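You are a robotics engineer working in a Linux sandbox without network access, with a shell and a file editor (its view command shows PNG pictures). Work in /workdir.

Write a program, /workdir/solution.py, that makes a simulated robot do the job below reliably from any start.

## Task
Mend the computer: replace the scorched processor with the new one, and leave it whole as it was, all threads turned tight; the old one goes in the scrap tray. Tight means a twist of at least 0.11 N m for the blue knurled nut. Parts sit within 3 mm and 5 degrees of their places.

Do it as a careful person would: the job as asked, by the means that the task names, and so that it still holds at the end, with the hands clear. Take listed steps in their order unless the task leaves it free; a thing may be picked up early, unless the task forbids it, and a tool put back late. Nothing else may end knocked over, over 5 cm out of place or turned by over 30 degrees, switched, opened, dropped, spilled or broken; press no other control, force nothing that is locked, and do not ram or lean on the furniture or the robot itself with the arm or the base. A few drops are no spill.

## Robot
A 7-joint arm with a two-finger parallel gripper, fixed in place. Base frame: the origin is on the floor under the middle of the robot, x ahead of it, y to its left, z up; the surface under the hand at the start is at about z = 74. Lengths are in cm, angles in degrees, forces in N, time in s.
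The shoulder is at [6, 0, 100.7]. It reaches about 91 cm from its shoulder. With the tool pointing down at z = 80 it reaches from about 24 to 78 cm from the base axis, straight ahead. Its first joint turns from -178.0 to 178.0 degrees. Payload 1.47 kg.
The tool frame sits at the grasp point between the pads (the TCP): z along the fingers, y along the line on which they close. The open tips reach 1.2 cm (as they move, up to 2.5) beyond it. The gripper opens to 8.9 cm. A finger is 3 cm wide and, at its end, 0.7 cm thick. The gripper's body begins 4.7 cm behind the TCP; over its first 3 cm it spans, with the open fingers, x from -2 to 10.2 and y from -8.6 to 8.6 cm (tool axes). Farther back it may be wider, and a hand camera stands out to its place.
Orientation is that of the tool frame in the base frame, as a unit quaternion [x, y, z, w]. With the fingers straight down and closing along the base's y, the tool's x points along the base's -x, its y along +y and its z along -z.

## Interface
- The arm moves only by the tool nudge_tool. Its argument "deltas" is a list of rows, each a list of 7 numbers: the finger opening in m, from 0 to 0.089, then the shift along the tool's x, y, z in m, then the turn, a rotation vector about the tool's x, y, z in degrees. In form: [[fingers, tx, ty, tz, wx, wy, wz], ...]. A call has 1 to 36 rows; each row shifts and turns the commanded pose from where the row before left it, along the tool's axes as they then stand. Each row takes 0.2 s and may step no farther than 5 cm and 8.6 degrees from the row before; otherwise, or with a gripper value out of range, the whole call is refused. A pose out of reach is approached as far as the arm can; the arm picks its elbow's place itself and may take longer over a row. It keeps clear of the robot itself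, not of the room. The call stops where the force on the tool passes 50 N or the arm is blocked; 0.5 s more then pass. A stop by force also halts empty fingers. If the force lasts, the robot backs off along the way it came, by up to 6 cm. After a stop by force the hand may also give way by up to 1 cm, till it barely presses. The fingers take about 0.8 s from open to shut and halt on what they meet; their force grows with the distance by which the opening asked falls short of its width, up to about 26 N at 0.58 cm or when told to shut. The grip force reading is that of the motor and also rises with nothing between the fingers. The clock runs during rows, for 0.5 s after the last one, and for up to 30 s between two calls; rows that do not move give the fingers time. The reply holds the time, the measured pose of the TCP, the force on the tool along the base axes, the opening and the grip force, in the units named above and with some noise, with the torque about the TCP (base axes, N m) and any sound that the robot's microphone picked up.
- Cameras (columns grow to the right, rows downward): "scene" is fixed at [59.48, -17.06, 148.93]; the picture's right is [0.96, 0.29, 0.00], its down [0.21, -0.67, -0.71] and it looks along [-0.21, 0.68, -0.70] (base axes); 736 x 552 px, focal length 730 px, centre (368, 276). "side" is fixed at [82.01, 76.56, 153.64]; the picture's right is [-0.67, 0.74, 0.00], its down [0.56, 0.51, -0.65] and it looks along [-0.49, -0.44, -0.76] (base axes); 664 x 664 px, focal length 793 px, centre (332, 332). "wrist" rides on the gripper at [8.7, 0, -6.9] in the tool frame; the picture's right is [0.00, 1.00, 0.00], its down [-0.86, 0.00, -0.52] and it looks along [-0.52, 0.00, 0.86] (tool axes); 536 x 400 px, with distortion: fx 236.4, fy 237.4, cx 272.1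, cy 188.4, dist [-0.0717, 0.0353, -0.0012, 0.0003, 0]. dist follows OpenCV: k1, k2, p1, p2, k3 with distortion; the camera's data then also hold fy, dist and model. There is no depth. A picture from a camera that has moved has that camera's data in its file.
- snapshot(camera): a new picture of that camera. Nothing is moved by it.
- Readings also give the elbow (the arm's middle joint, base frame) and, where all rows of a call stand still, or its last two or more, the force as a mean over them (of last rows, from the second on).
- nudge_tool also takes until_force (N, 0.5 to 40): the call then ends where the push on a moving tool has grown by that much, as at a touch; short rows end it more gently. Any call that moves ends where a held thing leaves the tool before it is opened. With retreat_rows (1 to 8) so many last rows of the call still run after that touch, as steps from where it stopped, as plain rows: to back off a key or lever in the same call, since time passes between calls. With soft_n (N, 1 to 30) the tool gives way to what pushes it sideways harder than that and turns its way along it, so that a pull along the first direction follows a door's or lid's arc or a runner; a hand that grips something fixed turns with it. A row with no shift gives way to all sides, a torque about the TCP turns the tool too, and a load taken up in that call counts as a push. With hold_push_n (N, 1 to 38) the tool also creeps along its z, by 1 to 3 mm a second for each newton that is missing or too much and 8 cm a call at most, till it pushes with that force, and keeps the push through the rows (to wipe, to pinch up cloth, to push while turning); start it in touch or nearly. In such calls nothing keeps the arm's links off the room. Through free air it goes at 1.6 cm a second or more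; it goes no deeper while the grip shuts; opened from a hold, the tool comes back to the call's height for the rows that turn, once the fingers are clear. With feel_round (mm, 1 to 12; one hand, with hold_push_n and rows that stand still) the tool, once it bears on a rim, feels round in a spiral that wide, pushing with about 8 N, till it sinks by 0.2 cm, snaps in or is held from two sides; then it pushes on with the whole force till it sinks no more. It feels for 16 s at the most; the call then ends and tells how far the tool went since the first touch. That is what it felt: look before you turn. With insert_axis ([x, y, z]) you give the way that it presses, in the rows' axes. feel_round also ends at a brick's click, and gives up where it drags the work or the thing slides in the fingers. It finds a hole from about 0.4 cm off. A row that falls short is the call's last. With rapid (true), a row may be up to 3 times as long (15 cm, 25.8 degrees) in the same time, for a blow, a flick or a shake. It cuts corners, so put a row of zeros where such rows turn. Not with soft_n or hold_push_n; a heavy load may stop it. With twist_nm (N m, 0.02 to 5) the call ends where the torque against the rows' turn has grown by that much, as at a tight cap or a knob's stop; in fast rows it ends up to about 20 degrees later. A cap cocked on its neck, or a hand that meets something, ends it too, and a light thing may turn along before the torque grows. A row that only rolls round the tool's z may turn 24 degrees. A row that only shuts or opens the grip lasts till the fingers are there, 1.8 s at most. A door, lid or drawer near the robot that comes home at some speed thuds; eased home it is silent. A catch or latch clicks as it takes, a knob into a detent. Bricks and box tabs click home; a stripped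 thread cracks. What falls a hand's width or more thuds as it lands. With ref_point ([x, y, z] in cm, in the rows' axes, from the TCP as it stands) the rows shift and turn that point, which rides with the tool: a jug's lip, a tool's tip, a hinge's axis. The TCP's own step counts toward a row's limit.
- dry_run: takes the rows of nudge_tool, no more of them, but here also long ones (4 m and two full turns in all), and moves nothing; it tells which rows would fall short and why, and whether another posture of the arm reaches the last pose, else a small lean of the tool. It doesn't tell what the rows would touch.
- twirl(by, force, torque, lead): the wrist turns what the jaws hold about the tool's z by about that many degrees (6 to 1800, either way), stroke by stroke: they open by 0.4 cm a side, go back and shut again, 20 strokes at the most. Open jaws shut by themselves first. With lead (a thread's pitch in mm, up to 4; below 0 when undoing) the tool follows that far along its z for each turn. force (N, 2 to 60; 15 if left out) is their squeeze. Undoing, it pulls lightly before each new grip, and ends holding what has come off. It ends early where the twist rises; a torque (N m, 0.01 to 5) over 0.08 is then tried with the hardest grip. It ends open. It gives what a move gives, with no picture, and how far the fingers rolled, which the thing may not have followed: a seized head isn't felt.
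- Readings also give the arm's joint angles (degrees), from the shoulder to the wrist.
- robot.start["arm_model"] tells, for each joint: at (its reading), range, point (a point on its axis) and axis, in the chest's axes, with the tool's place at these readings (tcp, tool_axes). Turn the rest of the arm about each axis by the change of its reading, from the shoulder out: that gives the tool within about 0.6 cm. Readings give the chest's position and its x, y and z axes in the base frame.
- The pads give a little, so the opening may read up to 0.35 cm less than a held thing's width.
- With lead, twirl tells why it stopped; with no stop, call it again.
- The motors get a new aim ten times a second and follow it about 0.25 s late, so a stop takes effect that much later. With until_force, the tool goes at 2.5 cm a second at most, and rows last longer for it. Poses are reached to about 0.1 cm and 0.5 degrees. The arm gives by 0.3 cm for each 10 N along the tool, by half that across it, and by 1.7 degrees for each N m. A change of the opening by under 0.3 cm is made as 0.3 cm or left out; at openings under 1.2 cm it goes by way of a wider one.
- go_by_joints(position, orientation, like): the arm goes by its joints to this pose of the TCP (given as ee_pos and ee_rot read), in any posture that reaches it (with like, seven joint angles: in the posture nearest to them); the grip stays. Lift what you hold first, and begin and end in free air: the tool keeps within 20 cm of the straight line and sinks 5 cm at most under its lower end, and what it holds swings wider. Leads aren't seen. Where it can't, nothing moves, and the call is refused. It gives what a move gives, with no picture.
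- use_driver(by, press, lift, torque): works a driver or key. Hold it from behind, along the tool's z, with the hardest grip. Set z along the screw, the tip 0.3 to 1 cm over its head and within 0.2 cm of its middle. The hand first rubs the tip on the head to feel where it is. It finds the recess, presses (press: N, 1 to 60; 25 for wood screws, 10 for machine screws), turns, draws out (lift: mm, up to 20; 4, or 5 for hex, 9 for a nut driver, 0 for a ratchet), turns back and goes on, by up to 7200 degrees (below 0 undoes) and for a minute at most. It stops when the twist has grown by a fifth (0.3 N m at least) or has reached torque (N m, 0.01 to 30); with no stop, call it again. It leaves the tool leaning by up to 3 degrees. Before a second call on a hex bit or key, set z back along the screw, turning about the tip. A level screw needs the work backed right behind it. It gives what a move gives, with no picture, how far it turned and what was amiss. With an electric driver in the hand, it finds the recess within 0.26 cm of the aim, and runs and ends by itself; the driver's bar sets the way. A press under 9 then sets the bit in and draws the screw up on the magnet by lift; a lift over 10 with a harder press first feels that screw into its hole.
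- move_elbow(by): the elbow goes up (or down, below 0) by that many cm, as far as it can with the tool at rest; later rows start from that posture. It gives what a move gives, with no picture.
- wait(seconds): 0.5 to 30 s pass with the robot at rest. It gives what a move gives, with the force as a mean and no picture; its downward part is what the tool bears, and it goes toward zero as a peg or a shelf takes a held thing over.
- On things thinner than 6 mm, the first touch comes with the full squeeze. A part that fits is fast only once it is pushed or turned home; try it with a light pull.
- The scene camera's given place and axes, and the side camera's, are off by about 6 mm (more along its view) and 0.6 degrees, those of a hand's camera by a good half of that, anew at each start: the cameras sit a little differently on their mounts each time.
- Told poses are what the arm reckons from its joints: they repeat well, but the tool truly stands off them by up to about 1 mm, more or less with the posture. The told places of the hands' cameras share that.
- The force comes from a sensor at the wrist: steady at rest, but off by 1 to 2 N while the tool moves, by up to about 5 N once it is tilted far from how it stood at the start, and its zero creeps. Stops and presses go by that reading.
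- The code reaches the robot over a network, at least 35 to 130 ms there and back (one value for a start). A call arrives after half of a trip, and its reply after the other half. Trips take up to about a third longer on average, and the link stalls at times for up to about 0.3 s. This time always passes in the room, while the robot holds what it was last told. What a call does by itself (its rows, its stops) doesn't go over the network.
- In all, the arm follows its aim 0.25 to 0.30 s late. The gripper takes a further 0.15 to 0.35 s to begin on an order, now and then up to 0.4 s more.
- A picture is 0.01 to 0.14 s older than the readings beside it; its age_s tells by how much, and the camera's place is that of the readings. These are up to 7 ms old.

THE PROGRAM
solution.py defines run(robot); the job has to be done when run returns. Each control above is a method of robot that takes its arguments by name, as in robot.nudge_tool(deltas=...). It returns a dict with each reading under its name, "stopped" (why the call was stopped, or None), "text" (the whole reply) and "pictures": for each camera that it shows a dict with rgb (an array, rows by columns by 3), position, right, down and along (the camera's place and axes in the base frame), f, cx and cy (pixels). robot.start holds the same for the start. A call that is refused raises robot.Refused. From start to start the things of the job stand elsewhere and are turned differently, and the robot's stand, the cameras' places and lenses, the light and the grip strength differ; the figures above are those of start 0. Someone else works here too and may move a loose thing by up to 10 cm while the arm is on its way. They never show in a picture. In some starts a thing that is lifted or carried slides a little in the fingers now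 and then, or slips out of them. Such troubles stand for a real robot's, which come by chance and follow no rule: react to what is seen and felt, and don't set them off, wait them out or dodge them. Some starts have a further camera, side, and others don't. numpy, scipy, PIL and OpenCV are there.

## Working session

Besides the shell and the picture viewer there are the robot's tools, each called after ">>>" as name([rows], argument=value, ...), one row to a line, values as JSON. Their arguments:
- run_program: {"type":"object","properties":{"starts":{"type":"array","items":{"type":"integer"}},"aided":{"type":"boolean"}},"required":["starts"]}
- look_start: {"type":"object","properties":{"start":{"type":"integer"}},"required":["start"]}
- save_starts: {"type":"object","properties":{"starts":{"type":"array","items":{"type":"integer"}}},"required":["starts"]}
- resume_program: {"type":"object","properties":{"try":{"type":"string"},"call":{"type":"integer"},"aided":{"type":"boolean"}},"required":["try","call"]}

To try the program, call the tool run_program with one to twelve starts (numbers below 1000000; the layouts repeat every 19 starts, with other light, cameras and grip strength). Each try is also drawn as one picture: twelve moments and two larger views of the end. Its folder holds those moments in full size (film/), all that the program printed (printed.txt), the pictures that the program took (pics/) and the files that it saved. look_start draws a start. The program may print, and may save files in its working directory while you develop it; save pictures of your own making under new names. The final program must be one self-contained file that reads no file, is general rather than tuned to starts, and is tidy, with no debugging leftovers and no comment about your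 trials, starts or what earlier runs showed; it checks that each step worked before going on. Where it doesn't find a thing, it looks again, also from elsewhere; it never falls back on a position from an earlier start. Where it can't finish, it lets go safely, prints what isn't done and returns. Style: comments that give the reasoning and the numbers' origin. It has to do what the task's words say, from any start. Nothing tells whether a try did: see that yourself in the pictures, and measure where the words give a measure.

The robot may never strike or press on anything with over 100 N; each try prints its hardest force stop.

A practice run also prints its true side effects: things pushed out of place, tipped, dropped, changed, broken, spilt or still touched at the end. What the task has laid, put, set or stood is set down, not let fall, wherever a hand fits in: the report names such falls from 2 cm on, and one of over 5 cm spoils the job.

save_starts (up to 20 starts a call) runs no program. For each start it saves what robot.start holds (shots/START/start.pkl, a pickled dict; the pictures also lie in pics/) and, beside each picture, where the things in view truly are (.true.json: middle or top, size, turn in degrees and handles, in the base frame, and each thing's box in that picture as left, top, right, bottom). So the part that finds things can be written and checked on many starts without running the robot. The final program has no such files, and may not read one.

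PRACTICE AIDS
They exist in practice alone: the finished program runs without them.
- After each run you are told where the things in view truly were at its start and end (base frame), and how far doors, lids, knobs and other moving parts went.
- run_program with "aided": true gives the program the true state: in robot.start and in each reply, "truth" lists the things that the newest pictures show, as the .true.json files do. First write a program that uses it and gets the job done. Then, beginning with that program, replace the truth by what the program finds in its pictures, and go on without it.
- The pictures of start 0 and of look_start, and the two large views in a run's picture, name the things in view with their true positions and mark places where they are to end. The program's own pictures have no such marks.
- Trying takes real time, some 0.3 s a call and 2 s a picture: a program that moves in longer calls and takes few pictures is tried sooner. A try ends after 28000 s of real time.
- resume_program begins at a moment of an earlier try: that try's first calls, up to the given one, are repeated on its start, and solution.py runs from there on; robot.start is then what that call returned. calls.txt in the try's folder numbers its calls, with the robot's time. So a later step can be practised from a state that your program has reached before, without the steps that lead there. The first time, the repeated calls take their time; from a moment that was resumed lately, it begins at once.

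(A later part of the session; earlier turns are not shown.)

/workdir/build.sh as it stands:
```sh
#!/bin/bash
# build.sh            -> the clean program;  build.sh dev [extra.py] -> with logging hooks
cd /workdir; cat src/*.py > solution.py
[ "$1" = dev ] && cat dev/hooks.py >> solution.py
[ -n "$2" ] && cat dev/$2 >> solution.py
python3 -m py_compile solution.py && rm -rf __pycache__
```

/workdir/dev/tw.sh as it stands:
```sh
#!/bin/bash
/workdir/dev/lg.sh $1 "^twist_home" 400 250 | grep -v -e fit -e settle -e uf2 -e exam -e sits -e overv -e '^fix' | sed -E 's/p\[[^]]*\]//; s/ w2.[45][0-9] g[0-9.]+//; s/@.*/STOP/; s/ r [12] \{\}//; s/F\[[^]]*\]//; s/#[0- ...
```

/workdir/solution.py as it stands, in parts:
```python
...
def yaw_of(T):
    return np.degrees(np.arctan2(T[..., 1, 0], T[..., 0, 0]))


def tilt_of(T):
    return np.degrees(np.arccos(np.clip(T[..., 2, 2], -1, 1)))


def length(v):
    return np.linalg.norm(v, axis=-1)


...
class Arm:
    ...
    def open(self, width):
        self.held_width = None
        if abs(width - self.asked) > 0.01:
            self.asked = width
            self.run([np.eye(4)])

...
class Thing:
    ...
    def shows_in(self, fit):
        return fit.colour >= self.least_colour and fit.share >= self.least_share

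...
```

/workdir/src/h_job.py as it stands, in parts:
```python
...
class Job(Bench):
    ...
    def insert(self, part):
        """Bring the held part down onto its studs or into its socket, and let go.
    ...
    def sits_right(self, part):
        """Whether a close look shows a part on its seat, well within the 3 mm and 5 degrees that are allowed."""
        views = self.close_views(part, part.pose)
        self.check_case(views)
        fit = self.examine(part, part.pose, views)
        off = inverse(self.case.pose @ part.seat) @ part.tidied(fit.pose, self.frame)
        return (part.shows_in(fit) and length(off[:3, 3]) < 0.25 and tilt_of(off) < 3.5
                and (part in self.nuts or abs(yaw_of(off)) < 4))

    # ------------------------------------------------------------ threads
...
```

```bash
cd /workdir && cat src/f_parts.py
```

```text
# ---------------------------------------------------------------- parts and ways to hold them

GAP = 1.0  # by which the open fingers are wider than a part
STEEPEST = 60  # lean of the hand at which the wrist comes near the table

# The tool's pose in a part's frame, the width that the fingers meet there, and the
# part's pose over a level floor when it is let go again. usual: it serves to put the part in.
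Hold = namedtuple('Hold', 'tool width rest usual')


class Thing:
    """Something on the bench. While it is lost, its pose tells where it was last, if anywhere.

    A fit shows it if its colour and share reach the least values, which lie well under those of a clear view.
    """

    def __init__(self, name, shape, least_colour, least_share):
        self.name, self.shape, self.pose, self.lost = name, shape, None, True
        self.least_colour, self.least_share = least_colour, least_share
        self.home = False  # whether it has been left on a seat in the case
        self.just_found = False  # whether it has been looked at from all sides for the present step

    def tidied(self, T, frame):
        """Of the poses that look the same as T, the one to go by."""
        return T

    def shows_in(self, fit):
        return fit.colour >= self.least_colour and fit.share >= self.least_share

    def covers(self, T):
        """Whether a pose lies over this thing's outline."""
        return bool(np.all(np.abs((inverse(self.pose) @ T)[:2, 3]) < self.shape.corners.max(0)[:2]))

    def lose(self, why):
        """The mishap to raise when the thing has to be found anew."""
        self.lost = True
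        return Failed(f'the {self.name} {why}')


class Part(Thing):
    """A part that is taken out or put in.

    body: half the size of what the fingers can grip. tool: the usual grasp, which also serves half a turn round.
    seat: its place in the case. entry: how far above that it first meets the studs or the socket's posts.
    inside: a height above the seat that it cannot get down to unless it has entered.
    spot: where it waits on the mat, seen from the case; the spots leave room for the fingers between the parts.
    """

    def __init__(self, name, shape, body, tool, seat, entry, inside, spot):
        super().__init__(name, shape, 0.03, 0.4)
        self.body, self.points = np.array(body), shape.shell()
        self.usual = TURNS[::18] @ tool
        self.seat, self.entry, self.inside, self.spot = seat, entry, inside, spot
        # It lies still when upright, on either side, and upside down.
        u, v, z = body
        self.rests = np.array([pose((v if roll % 180 else z) * UP, spin([roll, 0, 0])) for roll in (0, 90, -90, 180)])
        self.layings = self.rests  # those of them in which it may be laid down
        # Each way for the fingers to close: axes with y along it, the width, and the face for a pad, in x and z.
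        self.closings = [(np.eye(3), 2 * v, (-u, -z), (u, z)), (spin([0, 0, 90]), 2 * u, (-v, -z), (v, z)),
                         (spin([90, 0, 0]), 2 * z, (-u, -v), (u, v))]
        self.hold = None  # how it is held
        self.grasp_seen = None  # and what the camera made of that

    def tidied(self, T, frame):
        """A two-eared part is taken to have turned as little as may be."""
        if self.shape in (FAN, BLOCK) and self.pose is not None and T[:3, 0] @ self.pose[:3, 0] < 0:
            return T @ TURNS[18]
        return T

    def is_likely(self, fit):
        """Whether a close fit is better than one to the bare bench's clutter."""
        return self.shows_in(fit) and fit.colour > 0.15 and fit.score > 1.3

    def is_surely(self, fit):
        """Whether it is better than any look-alike's. A processor has good ones: the ports and the block's top."""
        return fit.colour > 0.25 and fit.score > (2.0 if self.seat is CHIP_SEAT else 1.55)

    def random_grasps(self, T, rng, count=40000):
        """For each way to close: tool poses that come from above to the part at T and put enough of a pad on it.

        With them come the width, and a cost for how little of the pad bears (4 square cm are plenty) and how far
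        off the part's middle. A pad is 2.8 cm wide and 3.5 long.
        """
        for axes, width, low, high in self.closings:
            down = -(T[:3, :3] @ axes)[2]
            if abs(down[1]) > 0.72:  # one finger would have to go beneath the part
                continue
            face, area = grid(*np.linspace(low, high, 21)[1::2].T), np.prod(np.subtract(high, low))
            across, depth = rng.uniform(-1, 1, (2, count)) * (length(face).max() + [[1.2], [0.5]])
            pitch = np.degrees(np.arctan2(down[0], down[2])) + rng.uniform(-STEEPEST, STEEPEST, count)
            turn = spin(np.outer(pitch, [0, 1, 0])) @ spin(np.outer(rng.choice([0, 180], count), UP))
            x, z = np.moveaxis(face @ turn[:, ::2, ::2], -1, 0)
            padded = (np.abs(x - across[:, None]) < 1.4) & (z < depth[:, None] - 0.05) & (z > depth[:, None] - 3.5)
            bearing, lever = area * padded.mean(1), length(padded @ face) / np.maximum(padded.sum(1), 1)
            tools = pose(axes=axes @ turn) @ pose(np.c_[across, 0 * depth, depth - fingertip(width)])
            enough = bearing > max(0.17, 0.08 * area)
            cost = 2 - 2 * np.sqrt(np.minimum(bearing / min(area, 4), 1)) + 0.15 * lever
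            yield tools[enough], width, cost[enough]


class Nut(Part):
    """In the usual grasp the fingertips end 3 mm above the fan. The pads bear on a strip of the round head."""

    def __init__(self, side):
        super().__init__('blue nut', NUT, body=(1.28, 1.28, 0.75), tool=pose((0, 0, 2.0), hanging(180)),
                         seat=NUT_SEATS[side], entry=1.05, inside=0.72, spot=((-2.5, 2.5)[side], -18))
        self.closings = [(T[:3, :3], 2.56, (-0.4, -0.2), (0.4, 0.73)) for T in TURNS[:18:3]]
        self.closings += [(spin([90, 0, 0]), 1.5, (-0.5, -0.5), (0.5, 0.5))]
        self.twist = 0.0  # N m, as last measured

    def is_likely(self, fit):
        """The board can have nearly its colour, but nothing else has its edges."""
        return fit.share > 0.6 or super().is_likely(fit)

    def tidied(self, T, frame):
        """Its u is the level axis to turn it upright about; upside down, one that leans the hand along the mat."""
        axis = T[:3, 2]
        u = np.cross(UP, axis) if abs(axis[2]) < 0.98 else frame[:3, int(axis[2] < 0)]
        u = unit(u - (u @ axis) * axis)
        return pose(T[:3, 3], np.c_[u, np.cross(axis, u), axis])


def fan():
    """The fingers close on the two sides that have no ear, over most of their height."""
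    return Part('fan', FAN, body=(2.5, 2.5, 0.9), tool=pose((0, 0, 1.68), hanging(180)),
                seat=FAN_SEAT, entry=1.5, inside=0.9, spot=(-7.5, -14.5))


def block():
    """It is gripped like the fan. Its ears are at its foot, so it slides 6 cm along the studs."""
    return Part('cooling block', BLOCK, body=(2.5, 2.5, 1.7), tool=pose((0, 0, 1.08), hanging(180)),
                seat=BLOCK_SEAT, entry=6.0, inside=5.4, spot=(7.5, -14.5))


def chip(name, shape):
    """The gap between the socket's posts is narrower than a finger, so the hand leans by 15 degrees and
    dips one corner of each fingertip into it: to half way down the chip's side, clear of the socket below."""
    axes = hanging(180) @ spin([0, 15, 0])
    tool = pose((0.85, 0, -0.17) - axes @ (-1.5, 0, fingertip(4.0)), axes)
    return Part(name, shape, body=(2.0, 2.0, 0.275), tool=tool, seat=CHIP_SEAT, entry=0.27, inside=0.08, spot=(0, -14))


def way_out(tool):
    """The steepest way up that slides the open fingers along what is between them, scaled to rise by 1."""
    way = UP - tool[2, 1] * tool[:3, 1]
    return way / way[2]


class Planner:
    """Chooses how to take a part and where to lay it, in a room furnished with all else."""

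    def __init__(self, arm, room, part, rng):
        self.arm, self.room, self.part, self.rng = arm, room, part, rng

    def hand_fits(self, T, tool, width, margin):
        """Whether the open hand can come to the part lying at T, and leave again, margin cm off all else."""
        at = T @ tool
        poses = pose(np.outer([0, 0.7, 1.5, 2.5, 3.5, 4.5], way_out(at))) @ at
        wrist = self.arm.wrist_at(at) + TURNS[::4, :3, 0] * 4 - 9 * UP  # its housing, with room to swing
        return (self.room.clearance(apply(poses, hand_points(round(width + GAP, 1))), margin).min() > 0.03
                and self.room.clearance(wrist, margin) > 0)

    def slides_off(self, T, hold):
        """Whether the fingers miss the rest of the part lying at T, such as its ears."""
        at = T @ hold.tool
        poses = pose(np.outer([0, 1, 2, 3, 4.5], way_out(at))) @ at
        points = apply(inverse(poses) @ T, self.part.points)
        return (hand_shape(round(hold.width + GAP, 1)).outside(points).min() > 0.15
                and hand_shape(round(hold.width + 0.5, 1)).outside(points[0]).min() > 0.15)

    def usual_hold(self, T, heading):
        """The usual hold with the camera most nearly toward a heading, or None if the part lies badly for it."""
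        part, width = self.part, 2 * self.part.body[1]
        for tool in part.usual[np.argsort(np.abs(wrap(attitude(T @ part.usual)[0] - heading)))]:
            if tilt_of(T) < 2 and self.arm.reaches(T @ tool) and self.hand_fits(T, tool, width, 0.15):
                return Hold(tool, width, part.rests[0], True)
        return None

    def any_hold(self, T):
        """The best hold on a part that has fallen, to lay it down as nearly upright as one move can; or None.

        The hand can turn a part by about a quarter turn, so one that is upside down goes by way of its side.
        Where a fingertip would reach the floor first, the part is let go up to 1.2 cm above it.
        """
        part, options = self.part, []
        for tools, width, cost in part.random_grasps(T, self.rng):
            corners, up = hand_shape(round(width + GAP, 1)).corners, T @ tools
            fit = (lean_of(up) < STEEPEST) & self.arm.reaches(up)
            fit[fit] = self.room.clearance(apply(up[fit], corners), 0.15) > 0.08
            tools, cost = tools[fit], cost[fit] + 0.5 * (lean_of(up[fit]) / STEEPEST) ** 2
            for rest in part.layings:
                down = rest @ tools
                fall = np.maximum(0.1 - apply(down, corners)[..., 2].min(1, initial=0.1), 0)
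                total = cost + tilt_of(rest) / 30 + fall + 0.5 * (lean_of(down) / STEEPEST) ** 2
                for k in np.flatnonzero((lean_of(down) < STEEPEST) & (np.abs(down[:, 2, 1]) < 0.05) & (fall < 1.2)):
                    hold = Hold(tools[k], width, rest, False)
                    options += [(total[k], hold, 0.45), (total[k] + 0.5, hold, 0.15)]  # a tight squeeze costs more
        for _, hold, margin in sorted(options, key=lambda option: option[0]):
            if (self.hand_fits(T, hold.tool, hold.width, margin)
                    and self.slides_off(T, hold) and self.slides_off(hold.rest, hold)):
                return hold
        return None

    def free_spots(self, spots, floor, yaw):
        """Poses at which to let the held part go, roomy ones first: for each turn from yaw, the first good spot."""
        part, room, hold = self.part, self.room, self.part.hold
        tips = apply(hold.rest @ hold.tool, hand_shape(round(hold.width + GAP, 1)).corners)[:, 2].min()
        for margin in (0.9, 0.3) if tilt_of(hold.rest) < 2 else (3.0, 0.9, 0.3):
            for turn in sorted(range(-150, 181, 30), key=abs):
                poses = pose(spots + (floor + max(0.05 - tips, 0)) * UP, spin([0, 0, yaw + turn])) @ hold.rest
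                poses = poses[self.arm.reaches(poses @ hold.tool)]
                poses = poses[room.under(apply(poses, part.points), margin).max(1) < floor + 0.05]
                if floor == room.table:
                    poses = poses[room.on_mat(apply(poses, part.shape.corners)).all(1)]
                yield from islice((T for T in poses if self.hand_fits(T, hold.tool, hold.width, min(margin, 0.9))), 1)

    def leads_on(self, T):
        """Whether a part that is let go at T can be taken up again: by the usual hold, or to turn it more upright."""
        T = raised(T, -self.room.clearance(apply(T, self.part.shape.corners), 0))
        if tilt_of(T) < 2:
            return self.usual_hold(T, 0) is not None
        hold = self.any_hold(T)
        return hold is not None and tilt_of(hold.rest) < tilt_of(T) - 45

    def shove(self, T):
        """A push that brings a part from where it is hemmed in to the most open place, or None.

        Gives the shut hand's pose before the push, and the push. A little chance keeps a failed one from recurring.
        """
        room, options = self.room, []
        points, hand = apply(T, self.part.points), hand_points(0)
        sunk = min(room.clearance(points, 0), 0) - 0.05
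        for heading in range(0, 360, 15):
            axes = hanging(heading)
            across, along = ((points - T[:3, 3]) @ axes)[:, :2].T
            start = pose(T[:3, 3] + (along[np.abs(across) < 1.7].min() - 1.0) * axes[:, 1], axes)
            for far in (2, 4, 6, 9):
                way = pose(np.outer(np.linspace(0, far, 4 * far), axes[:, 1]))
                tool = raised(start, 0.12 - room.clearance(apply(way @ start, hand), 0.15).min())
                bites = points[np.abs(across) < 1.5, 2].max() - tool[2, 3] + fingertip(0)
                track = apply(way, points)
                if (bites > 0.2 and self.arm.reaches(way @ tool).all() and room.near_mat(track[-1]).all()
                        and room.clearance(track, 0).min() > sunk):
                    space = sum(room.clearance(track[-1], margin) > sunk for margin in (0.6, 1.2, 2.1, 3.0))
                    options.append((space - 0.1 * far + self.rng.random(), tool, far * axes[:, 1]))
        return max(options, key=lambda option: option[0])[1:] if options else None
```

```bash
cd /workdir && cat src/g_bench.py; cat dev/hooks.py; cat dev/lg.sh
```

```text
# ---------------------------------------------------------------- the bench

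TABLE = 74.0  # as told; it is felt more exactly before any work
HIGH = 16  # above the table the TCP is clear of all on the mat, even of a part that stands on end in the case


class Bench:
    """Where the things are, and how to get about among them."""

    def __init__(self, robot):
        self.robot, self.arm = robot, Arm(robot)
        self.cameras = {name: told_camera(picture) for name, picture in robot.start['pictures'].items()}
        self.mount = inverse(self.arm.pose) @ self.cameras.pop('wrist')
        self.case, self.tray = Thing('case', CASE, 0.0, 0.5), Thing('scrap tray', TRAY, 0.35, 0.22)
        self.carrier = Thing('carrier', CARRIER, 0.0, 0.4)
        self.nuts, self.fan, self.block = [Nut(0), Nut(1)], fan(), block()
        self.old, self.new = chip('scorched processor', SCORCHED), chip('new processor', CHIP)
        self.old.layings = self.old.rests[[0, 3]]  # in the tray it may lie either way up
        self.parts = [*self.nuts, self.fan, self.block, self.old, self.new]
        self.things = [self.case, self.tray, self.carrier, *self.parts]
        self.frame = None  # the case's first pose, which is square to the mat
        self.room = self.held = None

    # ------------------------------------------------------------ moving

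    def known(self, *but):
        return [(thing.shape, thing.pose) for thing in self.things if not thing.lost and thing not in but]

    def hand(self):
        """Points all over the hand and what it holds."""
        points = hand_points(round(self.arm.width, 1))
        return np.vstack([points, apply(inverse(self.held.hold.tool), self.held.points)]) if self.held else points

    def go(self, goal):
        """Take the hand to a pose, clear of all that is known.

        A part may slide down in the fingers, so with one the move ends at a touch (6 N do not yet shift the case)
        and is then tried higher up.
        """
        if self.room is None:  # nothing is known yet, but the hand stays above all that is on the bench
            s = np.linspace(0, 1, 25)
            axes = hanging(attitude(self.arm.pose)[0] + s * self.arm.turn_to(goal)[0])
            self.arm.follow(pose(self.arm.pose[:3, 3] + np.outer(s, (goal - self.arm.pose)[:3, 3]), axes), 2.5)
        elif self.held:
            room = self.room.furnish(self.known(self.held))
            for margin in (1.1, 2.2, 3.3):
                if self.arm.follow(room.route(self.arm, goal, self.hand(), margin, low=True), 1.3, until_force=6):
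                    break
        else:
            room = self.room.furnish(self.known())
            self.arm.follow(room.route(self.arm, goal, self.hand(), 1.5, low=False), 2.5)
        if length((goal - self.arm.pose)[:3, 3]) > 0.7:
            raise Failed('the hand did not get to its place')

    def rise(self):
        self.arm.shift(max(TABLE + HIGH - self.arm.z, 0) * UP, 1.5, until_force=10)

    def aloft(self, bearing, out):
        """A pose high above the bench, so far out from the shoulder, with the camera outward."""
        return level(*self.arm.shoulder[:2], TABLE, bearing) @ pose((out, 0, 34), hanging(0))

    def straighten_arm(self):
        """The elbow drifts aside from move to move, and the error of the told poses changes with it.

        It is brought back well short of the leaflet, and of 48 cm out, where the first and third joints line up.
        """
        T = self.aloft(self.arm.bearing(self.frame), 38)
        self.go(T)
        self.arm.untwist(T)

    def above(self, point, z, heading):
        """A pose for looking down on a point: higher if need be, and moved out or in if the arm cannot hold it."""
        inward = unit((self.arm.shoulder - point) * (1, 1, 0))
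        poses = pose(np.r_[point[:2], z] + np.outer([0, -3, -6, *range(2, 30, 2), -9, -12], inward), hanging(heading))
        if self.room:
            clearance = self.room.furnish(self.known()).clearance(apply(poses, self.hand()), 1.5)
            poses[:, 2, 3] += np.maximum(1.6 - clearance, 0)
        return poses[np.argmax(self.arm.reaches(poses))]

    @property
    def headings(self):
        """Camera to the case's left, behind it, and to its right. In front it would be at the last joint's stop."""
        return yaw_of(self.frame) + np.array([180, 90, 0])

    # ------------------------------------------------------------ seeing

    def picture(self, camera='wrist'):
        """The hand camera's pose is taken from the tool's, which its own told place strays from by up to 1 mm."""
        if camera != 'wrist':
            return View(self.robot.snapshot(camera=camera)['pictures'][camera], self.cameras[camera])
        self.arm.rest()
        tool = self.arm.pose
        if self.held:
            self.held.pose = tool @ inverse(self.held.hold.tool)
        return View(self.robot.snapshot(camera=camera)['pictures'][camera], tool @ self.mount, tool, self.arm.width)

    def clear_view(self):
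        """Empty fingers hide least when they are wide open."""
        if not self.held:
            self.arm.open(WIDE)

    def views_of(self, point, z):
        """Pictures from three sides, beginning with the side that the camera is nearer to."""
        self.clear_view()
        first, last = (abs(self.arm.turn_to(pose(point, hanging(heading)))[0]) for heading in self.headings[::2])
        views = []
        for heading in self.headings[::1 if first < last else -1]:
            self.go(self.above(point, z, heading))
            views.append(self.picture())
        return views

    def overview(self):
        """The whole mat from 28 cm up, which is above the leaflet."""
        self.straighten_arm()
        self.go(self.above(self.frame[:3, 3], self.frame[2, 3] + 28, self.headings[1]))
        self.clear_view()
        return self.picture()

    def evidence(self, thing, views):
        others = self.known(thing) + [(self.room.shape, pose())]
        return [Evidence(view, thing.shape, others) for view in views]

    def note(self, thing, T):
        """Note where a thing is; what lies in or on it has gone along."""
        if thing.pose is not None and thing not in self.parts:
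            for part in self.parts:
                if part.pose is not None and part is not self.held and thing.covers(part.pose):
                    part.pose = T @ inverse(thing.pose) @ part.pose
        thing.pose, thing.lost = thing.tidied(T, self.frame), False

    def look(self, thing, views, spread=(0.3, 0.3, 0, 0, 0, 3)):
        """Bring a thing's pose up to date. Tells whether it was seen about where it should be."""
        fit = Fit(self.evidence(thing, views), thing.pose, freedom(thing.pose, spread))
        if thing.shows_in(fit):
            self.note(thing, fit.pose)
        return thing.shows_in(fit)

    def has_moved(self, thing, view):
        """Whether a picture shows a thing somewhere else, or its place empty. One that is hidden has not moved."""
        evidence = self.evidence(thing, [view])
        fit = Fit(evidence, thing.pose, freedom(thing.pose, (0.6, 0.6, 0, 0, 0, 4)))
        if thing.shows_in(fit):
            return length((fit.pose - thing.pose)[:3, 3]) > 0.6
        return evidence[0].colour(thing.pose[None])[0] < -0.1

    def check_bench(self):
        """Look over the bench, and find whatever has fallen or has been moved."""
        view = self.overview()
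        for thing in self.things:
            thing.just_found = thing.lost or (not thing.home and self.has_moved(thing, view))
            if thing.just_found:
                self.find(thing)

    # ------------------------------------------------------------ searching

    @staticmethod
    def places(centre, radius, spacing):
        offsets = grid(*[np.arange(-radius, radius + 0.1, spacing)] * 2)
        offsets = offsets[length(offsets) <= radius]
        return np.c_[offsets + centre[:2], np.zeros(len(offsets))]

    def haunts(self, thing, centre, radius):
        """Where a thing's middle may be: on the mat or near it, and a part also on top of the other things."""
        room, places = self.room.furnish(self.known(thing)), self.places(centre, radius, 0.8)
        places = places[room.near_mat(places)]
        places[:, 2] = room.under(places) + thing.body[2] if thing in self.parts else room.table + 1
        return places

    def search(self, thing, views, centre, radius):
        """The best fit of a thing at a point or round it: upright, and a part also tumbled or propped up."""
        evidence, places = self.evidence(thing, views), self.haunts(thing, centre, radius)
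        likely = likely_places(evidence, places, 3) + [places[np.argmin(length((places - centre)[:, :2]))]]
        if thing not in self.parts:
            return hunt(evidence, likely, raised(TURNS, -1), (0.7, 0.7, 0, 0, 0, 4), 4)[0]
        fits = hunt(evidence, likely, TURNS, (0.7, 0.7, 0.1, 1, 1, 4), 4)
        props = self.room.under(places, 3)  # a part's middle can be high only where there is something to lean on
        places = np.vstack([(places + by * UP)[places[:, 2] + by < props + 3] for by in (0, 1.5, 3.5, 6)])
        turns = (TURNS[:, None] @ pose(axes=thing.rests[:, :3, :3])).reshape(-1, 4, 4)
        fits += hunt(evidence, likely_places(evidence, places, 3) + likely[-1:], turns, (0.7, 0.7, 0.8, 15, 15, 6), 10)
        return max(fits, key=lambda f: (not self.is_taken(thing, f.pose), f.score + 0.5 * self.can_lie(thing, f.pose)))

    def is_taken(self, part, T):
        """Whether another part fills the place of this one's middle. Such a fit has met a twin, however good it is."""
        return any(other.shape.outside((inverse(other.pose) @ T)[:3, 3]) < 0.05
                   for other in self.parts if other is not part and not other.lost)

    def can_lie(self, part, T):
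        """Whether a part at T would rest on something with its core not sunk into it, give or take a fit's error."""
        def gaps(points):
            return np.min([shape.outside(apply(inverse(at) @ T, points)) for shape, at in self.known(part)]
                          + [apply(T, points)[:, 2] - self.room.table], 0)

        sunk = self.is_taken(part, T) or np.mean(gaps(0.7 * part.points) < -0.1) >= 0.2
        return gaps(part.points).min() < 0.5 and not sunk

    def leads(self, thing):
        """Where to look for a thing: where it was last, where its colours show from afar, then all over the mat."""
        if thing is self.new and thing.pose is None:
            thing.pose = raised(self.carrier.pose, 2.08)  # it comes on the carrier's foam
        if thing.pose is not None:
            yield thing.pose[:3, 3]
        for look in (self.overview, lambda: self.picture('scene')):
            yield from likely_places(self.evidence(thing, [look()]), self.haunts(thing, self.frame[:3, 3], 42), 2)
        yield from apply(self.frame, [(u, v, 0) for v in (-13, 5) for u in (-20, 0, 20)])

    def find(self, thing):
        """Follow the leads till a close look leaves no doubt; else take the likeliest of what they led to.

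        At each lead the search is 14 cm wide, for a thing may have been moved by 10.
        """
        thing.lost, fits, tried = True, [], []
        for point in self.leads(thing):
            if any(length((point - other)[:2]) < 3 for other in tried):
                continue
            tried.append(point)
            fit = self.search(thing, self.views_of(point, self.room.table + HIGH), point, 14)
            if not thing.shows_in(fit):
                continue
            fit = self.examine(thing, fit.pose, self.close_views(thing, fit.pose))
            if thing not in self.parts and thing.shows_in(fit):
                self.note(thing, fit.pose)
                return
            if thing in self.parts and thing.is_likely(fit) and self.can_lie(thing, fit.pose):
                fits.append(fit)
                if thing.is_surely(fit):
                    break
        if not fits:
            raise Failed(f'the {thing.name} was not found')
        self.note(thing, self.laid_flat(thing, max(fits, key=lambda fit: fit.score).pose))

    def close_views(self, thing, T):
        return self.views_of(T[:3, 3], apply(T, thing.shape.corners)[:, 2].max() + 6)

    def examine(self, thing, T, views):
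        """The best fit near T. A part is also tried upside down and by quarter turns, which look much alike."""
        evidence = self.evidence(thing, views)
        if thing not in self.parts:
            return Fit(evidence, T, freedom(T, (0.3, 0.3, 0, 0, 0, 2)))
        variants = [T @ turn @ pose(axes=spin([roll, 0, 0])) for roll in (0, 180) for turn in TURNS[::9]]
        fits = [Fit(evidence, variant, freedom(variant, (0.3, 0.3, 0.3, 5, 5, 5))) for variant in variants]
        return max(fits, key=lambda fit: fit.score)

    def laid_flat(self, part, T):
        """A part's pose, set right if it is within the pictures' error of lying flat on what is under it."""
        room = self.room.furnish(self.known(part))
        rest = part.rests[np.argmax(part.rests[:, 2, :3] @ T[2, :3])]
        off = T @ inverse(rest)
        flat = level(*T[:2, 3], room.under(T[:3, 3]), yaw_of(off)) @ rest
        if tilt_of(off) < 7 and abs(flat[2, 3] - T[2, 3]) < 0.25 and room.clearance(apply(flat, part.points), 0) > -0.1:
            return flat
        return T

    # ------------------------------------------------------------ the first look

    def first_views(self):
        """Pictures in which the computer may show: the fixed cameras', then the hand's from all along the bench."""
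        for camera in self.cameras:
            yield self.picture(camera)
        for bearing in self.arm.bearing(self.arm.pose) + np.array([0, -30, -60, 30, 60]):
            self.go(self.aloft(bearing, 48))
            yield self.picture()

    def spot_computer(self, view):
        """The computer's pose if a picture shows it anywhere within reach, else None.

        It is nearly square, so the first hunt tells its place, and a second one there which way it faces.
        """
        places = self.places(self.arm.shoulder, 80, 1.5) + (TABLE + 2.5) * UP
        evidence, spread = [Evidence(view, COMPUTER, [])], (1, 1, 0.3, 0, 0, 4)
        fit = hunt(evidence, likely_places(evidence, places, 4), raised(TURNS, -2.5), spread, 6)[0]
        fit = max(fit, *hunt(evidence, [fit.pose[:3, 3]], TURNS, spread, 6), key=lambda fit: fit.score)
        return fit.pose if fit.share > 0.6 and fit.outline > 0.5 else None

    def meet_computer(self):
        """Find the computer, and use it to true up the wrist camera. Gives the pictures, the first from high up."""
        for view in self.first_views():
            self.frame = self.spot_computer(view)
            if self.frame is None:
                continue
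            self.straighten_arm()
            views, seen_at = [], []
            for u, v, z, side in ((0, 0, 28, 1), (5, 0, 15, 2), (0, -4, 16, 1), (-6, 0, 15, 0)):
                self.go(self.above(apply(self.frame, [(u, v, 0)])[0], self.frame[2, 3] + z, self.headings[side]))
                views.append(self.picture())
                steps = freedom(self.frame, (0.7, 0.7, 0.5, 0.7, 0.7, 1.5))  # as far as the cameras may be off
                fit = Fit([Evidence(views[-1], COMPUTER, [])], self.frame, steps)
                if fit.share < 0.55:
                    break
                seen_at.append(fit.pose)
                self.frame = level(*fit.pose[:3, 3], yaw_of(fit.pose))
            else:
                self.frame = calibrate(views, COMPUTER, seen_at)[1]
                self.mount, self.frame = calibrate(views, COMPUTER, seen_at, self.feel_table())
                for view in views:
                    view.camera = view.tool @ self.mount
                return views
        raise Failed('the computer was not found')

    def feel_table(self):
        """The table's height as the arm reckons it: fingertips 1.4 cm apart first bear on a nut 9.9 cm above it."""
        top = self.frame @ NUT_SEATS[0] @ pose((0, 0, 0.75 + fingertip(1.4)), hanging(180))
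        self.arm.open(1.4)
        self.arm.follow([raised(top, 1.2)], 1.5)
        z = self.arm.feel_height(top[2, 3] - 1.2)
        self.arm.shift(3 * UP, 1.5)
        if z is None:
            raise Failed('the nut was not felt')
        return z - fingertip(1.4) - 9.9

    def survey(self):
        """Get to know the bench. The computer also trues up the scene camera."""
        views = self.meet_computer()
        self.note(self.case, self.frame)
        for part in self.parts[:-1]:
            self.note(part, self.frame @ part.seat)
            part.home = True
        scene = self.picture('scene')
        fit = Fit([Evidence(scene, COMPUTER, [])], self.frame, freedom(self.frame, (1, 1, 0.3, 0.3, 0.3, 1)))
        self.cameras['scene'] = scene.camera = self.frame @ inverse(fit.pose) @ scene.camera
        self.room = Room(self.frame, views + [scene])
        for thing in (self.tray, self.carrier):
            fit = self.search(thing, views[:1], self.frame[:3, 3], 40)
            if thing.shows_in(fit):
                self.note(thing, fit.pose)


# ================= development hooks (not part of the program)
import pickle as _pk, time as _tm, traceback as _tb
_LOG=open('log.txt','w'); _SH=[]; _JJ=[]; _ST={}
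def _log(*a): print(*a,file=_LOG); _LOG.flush()
def _f(x,n=2): return np.round(np.asarray(x,float),n).tolist()
_NAMES={id(NUT):('nut',['blue knurled nut']),id(FAN):('fan',['processor fan']),id(BLOCK):('block',['finned cooling block']),id(CHIP):('chip',['new processor']),id(SCORCHED):('old',['scorched processor']),
 id(CASE):('case',['open computer case']),id(COMPUTER):('comp',['open computer case']),id(TRAY):('tray',['scrap tray']),id(CARRIER):('carrier',['processor carrier'])}
def _err(shape,T):
    c=[t for t in _ST.get('truth') or [] if t['name'] in _NAMES[id(shape)][1] and 'centre' in t]
    if not c: return ''
    t=min(c,key=lambda t:length(np.array(t['centre'])-T[:3,3])); d=T[:3,3]-t['centre']
    return f"err {_f(d if shape in (NUT,FAN,BLOCK,CHIP,SCORCHED) else d[:2])} yaw {wrap(yaw_of(T)-t['yaw']):.1f} ttilt {t['tilt']}"
def _short(t): return '' if not t else t.replace('stopped in row','@').replace('the force on the tool changed by as much as was asked','touch')[:90]
class _R:
    def __init__(s,r): s.r=r; s.start=r.start; s.Refused=r.Refused; s.n=0; s.t=r.start['time_s']
    def nudge_tool(s,**k):
        r=s.r.nudge_tool(**k); s.n+=1; s.t=r['time_s']; s.last=r; _JJ.append((s.n,_ST.get('tag'),r['ee_pos'],r['joint angles'],r['elbow']))
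        o={a:b for a,b in k.items() if a!='deltas'}
        if o or r['stopped'] or _ST.get('verbose') or (_ST.get('tag')=='twist_home' and r['grip_width']<2.7 and len(k['deltas'])<3) or 'sound' in r['text'] or 'hear' in r['text']: _log(f"   #{s.n} t{s.t:.0f} rows {len(k['deltas'])} {o} p{r['ee_pos']} F{r['ft_force']} T{r['wrist_torque'][2]} w{r['grip_width']} g{r['grasp_force']} j7 {r['joint angles'][6]}",_short(r['stopped']),*[l for l in r['text'].split('\n') if 'sound' in l or 'hear' in l])
        return r
    def go_by_joints(s,**k):
        b=s.__dict__.get('last',s.start); s.n+=1
        try: r=s.r.go_by_joints(**k)
        except s.Refused as e: _log('  GBJ refused',e); raise
        _log('  GBJ',f"#{s.n} dt {r['time_s']-s.t:.1f}",_f(b['joint angles'],0),'->',_f(r['joint angles'],0),_f(np.array(r['ee_pos'])-k['position']),r['stopped']); s.t=r['time_s']; s.last=r; _JJ.append((s.n,'gbj',r['ee_pos'],r['joint angles'],r['elbow'])); return r
    def snapshot(s,camera):
        r=s.r.snapshot(camera=camera); s.n+=1; 'last' in s.__dict__ and _log('  J',len(_SH),_f(s.last['joint angles'],0),_f(s.last['ee_pos'],0)); t=r.get('truth'); _ST['truth']=t['things'] if isinstance(t,dict) else t
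        j=_ST['job']; _SH.append(dict(tag=_ST.get('tag',''),cam=camera,pic=r['pictures'][camera],p=j.arm.pose[:3,3],R=j.arm.pose[:3,:3],w=j.arm.width,truth=_ST['truth'],camera=j.arm.pose@j.mount if camera=='wrist' else j.cameras[camera],
            lost=[k for k,x in enumerate(j.things) if x.lost],known={k:x.pose for k,x in enumerate([j.case,j.tray,j.carrier,*j.parts])},held=j.parts.index(j.held)+3 if j.held else None))
        return r
    def __getattr__(s,a): s.n+=1; return getattr(s.r,a)
_fit0=Fit.__init__
def _fit1(s,ev,T,steps):
    _fit0(s,ev,T,steps); sh=ev[0].shape; d=inverse(T)@s.pose
    if _ST.get('ex') is not None: _ST['ex'].append(s)
    elif not _ST.get('hunt'): _log(f"  fit[{len(_SH)-1}] {_NAMES[id(sh)][0]} c{s.colour:.2f} o{s.outline:.2f} s{s.share:.2f} moved {_f(d[:3,3])} {_f(spin_of(d[:3,:3]),1)}",_err(sh,s.pose))
Fit.__init__=_fit1
_hunt0=hunt
def hunt(ev,*a,**k):
    _ST['hunt']=1; t=_tm.time(); R=_hunt0(ev,*a,**k); _ST['hunt']=0
    for s in R[:3]: _log(f"  hunt[{len(_SH)-1}] {_NAMES[id(ev[0].shape)][0]} c{s.colour:.2f} o{s.outline:.2f} s{s.share:.2f} at {_f(s.pose[:3,3],1)} tilt {tilt_of(s.pose):.0f}",_err(ev[0].shape,s.pose),'%.1fs'%(_tm.time()-t))
    return R
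def _wrap(name):
    f=getattr(Job,name)
    def g(s,*a,**k):
        _ST['tag']=name; _log(f"{name} {a[0].name if a and hasattr(a[0],'name') else ''} #{s.robot.n} t{s.robot.t:.0f}")
        try: return f(s,*a,**k)
        except Failed as e:
            if not getattr(e,'seen',0): e.seen=1; _log(f"!! {type(e).__name__} in {name}: {e} #{s.robot.n} p{_f(s.arm.pose[:3,3],1)}"); print(f"#{s.robot.n}",end=' ')
            raise
    setattr(Job,name,g)
for _n in 'survey feel_table find pick set_down insert unscrew run_on twist_home overview free_hand sits_right shove bed untwist'.split():
    if hasattr(Job,_n): _wrap(_n)
_any0=Planner.any_hold
def _any1(s,T):
    t=_tm.time(); h=_any0(s,T); _log(f"  any_hold tilt {tilt_of(T):.0f} ->", h and f"w{h.width} rest tilt {tilt_of(h.rest):.0f} z {h.rest[2,3]:.2f} lean up {lean_of(T@h.tool):.0f} down {lean_of(h.rest@h.tool):.0f} tip {_f(apply(h.tool,[(0,0,fingertip(h.width))])[0])}",'%.1fs'%(_tm.time()-t)); return h
Planner.any_hold=_any1
_ex0=Bench.examine
def _ex1(s,thing,T,views):
    _ST['ex']=F=[]; r=_ex0(s,thing,T,views); _ST['ex']=None; F.sort(key=lambda f:-f.score); f=F[0]; d=inverse(T)@f.pose
    _log(f"  exam[{len(_SH)-1}] {thing.name} c{f.colour:.2f} o{f.outline:.2f} s{f.share:.2f} scores {_f([x.score for x in F])} moved {_f(d[:3,3])} {_f(spin_of(d[:3,:3]),1)} z {f.pose[2,3]:.2f} tilt {tilt_of(f.pose):.0f}",_err(thing.shape,f.pose)); return r
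Bench.examine=_ex1
_set0=Arm.settle
def _set1(s,T,w):
    n=s.robot.n; _set0(s,T,w); _log(f"  settle {s.robot.n-n} calls left {_f((T-s.pose)[:3,3])} {_f(spin_of(s.pose[:3,:3].T@T[:3,:3]),1)} target {_f(T[:3,3])}")
Arm.settle=_set1
_job0=Job.__init__
def _job1(s,r): _ST['job']=s; _job0(s,r)
Job.__init__=_job1
_run0=run
def run(robot):
    r=_R(robot)
    try: _run0(r)
    except Exception: _log(_tb.format_exc()); print(_tb.format_exc()[-200:])
    finally:
        _log('fix',_f(_ST['job'].mount[:3,3]),'table',_ST['job'].room and _ST['job'].room.table); print('calls',r.n,'time',r.t); _pk.dump(_SH,open('shots.pkl','wb')); _pk.dump(_JJ,open('joints.pkl','wb'))
#!/bin/bash
# lg.sh RUN START_PATTERN N  : condensed log
sed -n "/$2/,\$p" /workdir/runs/$1/log.txt | sed -E "s/\{'until_force': ([0-9.]+)\}/uf\1/; s/\{'twist_nm': ([0-9.]+)\}/tw\1/; s/, /,/g; s/ ttilt 0//; s/ t[0-9]+ rows/ r/; s/^ +/ /" | cut -c1-${4:-140} | head -${3:-60}
```

```bash
cd /workdir && cp solution.py dev/solution_124c40.py && python3 - <<'E'
import sys
sys.path.insert(0,'/workdir/dev')
p='src/h_job.py'; s=open(p).read()
a='''        """Whether a close look shows a part on its seat, well within the 3 mm and 5 degrees that are allowed."""
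'''
b='''        """Whether a close look shows a part on its seat, well within the 3 mm and 5 degrees that are allowed.

        A nut is round, and too small to show its tilt that well; one that is cocked on its thread stands high.
        """
'''
assert a in s; s=s.replace(a,b)
a='''        return (part.shows_in(fit) and length(off[:3, 3]) < 0.25 and tilt_of(off) < 3.5
                and (part in self.nuts or abs(yaw_of(off)) < 4))
'''
b='''        square = tilt_of(off) < 10 if part in self.nuts else tilt_of(off) < 3.5 and abs(yaw_of(off)) < 4
        return part.shows_in(fit) and length(off[:3, 3]) < 0.25 and square
'''
assert a in s; s=s.replace(a,b)
open(p,'w').write(s)
E
./build.sh dev && python3 dev/smoke.py | tail -3
```

```text
 [  0.76  -0.65   0.    28.96]
 [  0.     0.    -1.   108.  ]
 [  0.     0.     0.     1.  ]]
```

>>> run_program(starts=[228,232], aided=true)

```text
start 228: the program ran to its end; ended at 1251 s after 745 calls; force stops 0; side effects: none; picture: runs/036_start228/film.png
truly, at the start (base frame, cm): new processor middle [29.5, 57.1, 76.1], turned -33.0 degrees; finned cooling block middle [40.7, 40.7, 78.7], turned -45.0 degrees; processor fan middle [40.7, 40.7, 81.3], turned -45.0 degrees; blue knurled nut middle [37.4, 43.9, 83.0], turned -45.0 degrees; blue knurled nut middle [43.9, 37.4, 83.0], turned -45.0 degrees; scrap tray top [61.8, 30.0, 74.4], turned -45.0 degrees
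truly, at the end (base frame, cm): new processor middle [40.6, 40.7, 76.8], turned -45.0 degrees; finned cooling block middle [40.6, 40.6, 78.7], turned -45.0 degrees; processor fan middle [40.7, 40.6, 81.3], turned -45.0 degrees; blue knurled nut middle [37.4, 43.9, 83.0], turned -15.0 degrees; blue knurled nut middle [43.9, 37.4, 83.0], turned -141.0 degrees; scorched processor middle [61.7, 30.0, 74.7], turned -105.0 degrees; scrap tray top [61.8, 30.0, 74.4], turned -45.0 degrees; open computer case middle [40.6, 40.6, 78.6], turned -45.0 degrees; processor carrier middle [29.5, 57.1, 74.9], turned -33.0 degrees; computer leaflet middle [63.9, 58.1, 87.3], turned -31.0 degrees; scrap tray middle [61.8, 30.0, 75.2], turned -45.0 degrees
Done: the computer is mended; its nuts took 0.19 and 0.18 N m.
calls 745 time 1251.1

start 232: the program ran to its end; ended at 1375 s after 775 calls; force stops 0; side effects: none; picture: runs/036_start232/film.png
truly, at the start (base frame, cm): new processor middle [25.9, 53.9, 76.1], turned -50.0 degrees; finned cooling block middle [40.7, 33.6, 78.7], turned -45.0 degrees; processor fan middle [40.7, 33.6, 81.3], turned -45.0 degrees; blue knurled nut middle [37.4, 36.8, 83.0], turned -45.0 degrees; blue knurled nut middle [43.9, 30.3, 83.0], turned -45.0 degrees; scrap tray top [60.2, 20.0, 74.4], turned -27.0 degrees; processor carrier middle [25.9, 53.9, 74.9], turned -50.0 degrees; open computer case middle [40.7, 33.6, 78.6], turned -45.0 degrees
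truly, at the end (base frame, cm): new processor middle [40.7, 33.5, 76.8], turned -45.0 degrees; finned cooling block middle [40.6, 33.5, 78.7], turned -45.0 degrees; processor fan middle [40.6, 33.5, 81.3], turned -45.0 degrees; blue knurled nut middle [37.4, 36.8, 83.0], turned -154.0 degrees; blue knurled nut middle [43.9, 30.3, 83.0], turned 1.0 degrees; scorched processor middle [60.3, 20.1, 74.7], turned -46.0 degrees; scrap tray top [60.2, 20.0, 74.4], turned -27.0 degrees; open computer case middle [40.6, 33.5, 78.6], turned -45.0 degrees; computer leaflet middle [59.9, 55.3, 87.3], turned -60.0 degrees; scrap tray middle [60.2, 20.0, 75.2], turned -27.0 degrees; processor carrier middle [25.9, 53.9, 74.9], turned -50.0 degrees
#267 Mishap: a part slipped out of the fingers.
Done: the computer is mended; its nuts took 0.36 and 0.17 N m.
calls 775 time 1374.5
```

```bash
cd /workdir && dev/lg.sh 036_start228 "^pick new" 50 170; echo; ls runs/035_start228 | head; cat runs/035_start228/printed.txt
```

```text
pick new processor #284 t515
 J 38 [45.0,38.0,23.0,91.0,1.0,52.0,-86.0] [30.0,57.0,83.0]
 fit[38] chip c0.65 o0.63 s0.80 moved [-0.06,0.02,0.0] [0.0,0.0,-0.5] err [0.18,0.04,-0.01] yaw 0.2
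 settle 1 calls left [-0.02,-0.02,0.03] [0.4,0.3,0.3] target [29.69,57.13,79.47]
 #290 r 4 uf2.5 p[29.74,57.12,78.63] F[-0.5,-0.2,-0.2] T-0.03 w5.0 g0.0 j7 -85.5 
 J 39 [45.0,42.0,22.0,93.0,0.0,46.0,-86.0] [30.0,57.0,79.0]
 fit[39] chip c0.74 o0.57 s0.76 moved [0.01,0.01,0.02] [-0.0,-1.9,-0.2] err [0.22,-0.02,0.02] yaw -0.9
 #294 r 1 uf10 p[29.74,57.12,79.05] F[-0.5,-0.4,-0.1] T-0.05 w4.0 g27.4 j7 -85.4 
insert new processor #294 t530
 #295 r 26 uf6 p[40.79,40.57,80.77] F[-0.4,-0.4,-0.6] T-0.03 w4.0 g27.3 j7 -97.1 
 J 40 [27.0,26.0,19.0,113.0,10.0,43.0,-97.0] [41.0,41.0,81.0]
 fit[40] chip c0.80 o0.60 s0.82 moved [0.01,0.0,-0.02] [0.0,-0.3,0.1] err [0.14,-0.0,0.12] yaw -0.8 ttilt 1
 fit[40] case c0.45 o0.73 s0.79 moved [0.07,-0.03,0.0] [0.0,0.0,-0.0] err [0.27,-0.09] yaw -0.4
 settle 13 calls left [0.01,-0.07,0.06] [-0.2,0.2,-0.5] target [40.92,40.55,79.91]
 #311 r 8 uf2.5 p[40.93,40.62,79.67] F[-0.8,-0.8,0.0] T-0.02 w4.0 g27.0 j7 -97.2 @ 6: touch; the commanded pose now lies on the row's line,as far along as the tool got
 #312 r 5 uf2.5 p[40.91,40.61,79.66] F[-0.8,-0.5,-0.1] T-0.02 w4.0 g27.5 j7 -97.2 @ 5: touch; the commanded pose now lies on the row's line,as far along as the tool got
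 J 41 [26.0,26.0,20.0,113.0,9.0,43.0,-97.0] [41.0,41.0,81.0]
 fit[41] chip c0.76 o0.59 s0.84 moved [0.01,0.0,-0.03] [0.0,-0.1,-0.0] err [0.18,-0.03,0.03] yaw -1.0 ttilt 1
 fit[41] case c0.45 o0.71 s0.84 moved [0.02,-0.02,0.0] [0.0,0.0,-0.1] err [0.27,-0.12] yaw -0.5
 settle 6 calls left [-0.0,-0.02,0.08] [-0.0,-0.1,0.4] target [40.92,40.53,79.91]
 #322 r 7 uf2.5 p[40.91,40.57,79.61] F[-0.5,-0.3,-0.6] T-0.03 w4.0 g27.2 j7 -98.1 @ 7: touch; the commanded pose now lies on the row's line,as far along as the tool got
 #323 r 4 uf2.5 p[40.91,40.56,79.48] F[-0.6,-0.5,-0.5] T-0.03 w4.0 g27.1 j7 -98.1 
 #324 r 2 uf2.5 p[40.89,40.55,79.43] F[-0.7,-0.4,-0.2] T-0.04 w4.0 g27.1 j7 -98.1 @ 2: touch; the commanded pose now lies on the row's line,as far along as the tool got
 J 42 [26.0,26.0,20.0,113.0,10.0,42.0,-98.0] [41.0,41.0,81.0]
 fit[42] chip c0.77 o0.59 s0.84 moved [0.01,0.0,-0.03] [0.0,-0.3,0.0] err [0.18,-0.01,0.03] yaw -0.5 ttilt 1
 fit[42] case c0.45 o0.72 s0.80 moved [0.01,0.02,0.0] [0.0,0.0,0.1] err [0.29,-0.11] yaw -0.4
 settle 10 calls left [-0.02,-0.04,-0.0] [0.3,-0.2,-0.3] target [40.89,40.58,79.91]
 #338 r 9 uf2.5 p[40.85,40.57,79.47] F[-0.1,-0.7,-0.5] T-0.03 w4.0 g27.8 j7 -97.5 
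 #339 r 1 uf2.5 p[40.85,40.57,79.46] F[-0.2,-0.6,-0.5] T-0.03 w4.0 g27.6 j7 -97.5 
bed new processor #339 t585
 #340 r 8 uf2.5 p[40.85,40.57,79.43] F[-0.4,-0.6,-0.1] T-0.03 w4.0 g27.1 j7 -97.5 @ 2: touch; the commanded pose now lies on the row's line,as far along as the tool got
overview  #342 t589
 GBJ #344 dt 1.2 [24.0,-20.0,21.0,117.0,7.0,82.0,-6.0] -> [48.0,-19.0,2.0,118.0,0.0,81.0,-0.0] [-0.05,-0.03,-0.04] None
 J 43 [47.0,12.0,3.0,94.0,-0.0,75.0,5.0] [41.0,41.0,102.0]
 fit[43] case c0.37 o0.76 s0.81 moved [-0.17,0.01,0.0] [0.0,0.0,0.3] err [0.18,0.01] yaw -0.1
 fit[43] tray c0.89 o0.49 s0.50 moved [0.05,-0.12,0.0] [0.0,0.0,0.2] err [0.06,0.05] yaw 180.0
 fit[43] carrier c1.03 o0.71 s0.70 moved [0.01,0.05,0.0] [0.0,0.0,0.0] err [0.12,0.17] yaw -179.6
 fit[43] nut c0.80 o0.49 s0.86 moved [-0.06,0.22,0.0] [0.0,0.0,0.1] err [0.21,0.29,0.07] yaw -5.2
 fit[43] nut c0.89 o0.50 s0.89 moved [-0.09,0.22,0.0] [0.0,0.0,0.3] err [0.15,0.32,0.07] yaw 130.0
 fit[43] fan c1.03 o0.49 s0.60 moved [0.14,0.15,0.0] [0.0,0.0,-0.2] err [0.27,0.09,0.02] yaw -0.2
 fit[43] block c0.67 o0.57 s0.60 moved [-0.11,-0.01,0.0] [0.0,0.0,0.4] err [0.06,0.1,0.02] yaw -0.0
 fit[43] old c0.60 o0.71 s0.91 moved [-0.18,-0.16,0.0] [0.0,0.0,0.5] err [0.07,0.07,-0.01] yaw 0.1
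sits_right new processor #348 t598
 J 44 [42.0,22.0,8.0,112.0,-5.0,46.0,-82.0] [41.0,41.0,83.0]
 J 45 [51.0,19.0,-2.0,110.0,1.0,51.0,4.0] [41.0,41.0,86.0]
 J 46 [64.0,23.0,-16.0,112.0,8.0,46.0,89.0] [41.0,40.0,83.0]
 fit[46] case c0.48 o0.75 s0.76 moved [-0.06,-0.02,0.0] [0.0,0.0,0.1] err [0.23,-0.09] yaw -0.3
 exam[46] new processor c0.55 o0.66 s0.76 scores [2.3,1.9,1.89,1.86,-0.3,-0.3,-0.3,-0.3] moved [-0.02,0.03,0.03] [-0.5,1.4,-0.3] z 76.81 tilt 1 err [0.23,-0.05,0.01] yaw 
pick cooling block #357 t615
 J 47 [37.0,0.0,-0.0,146.0,0.0,34.0,-98.0] [37.0,23.0,81.0]

calls.txt
film
film.png
pics
printed.txt
solution.py
Mishap: the new processor did not go in.
Done: the computer is mended; its nuts took 0.26 and 0.20 N m.
```

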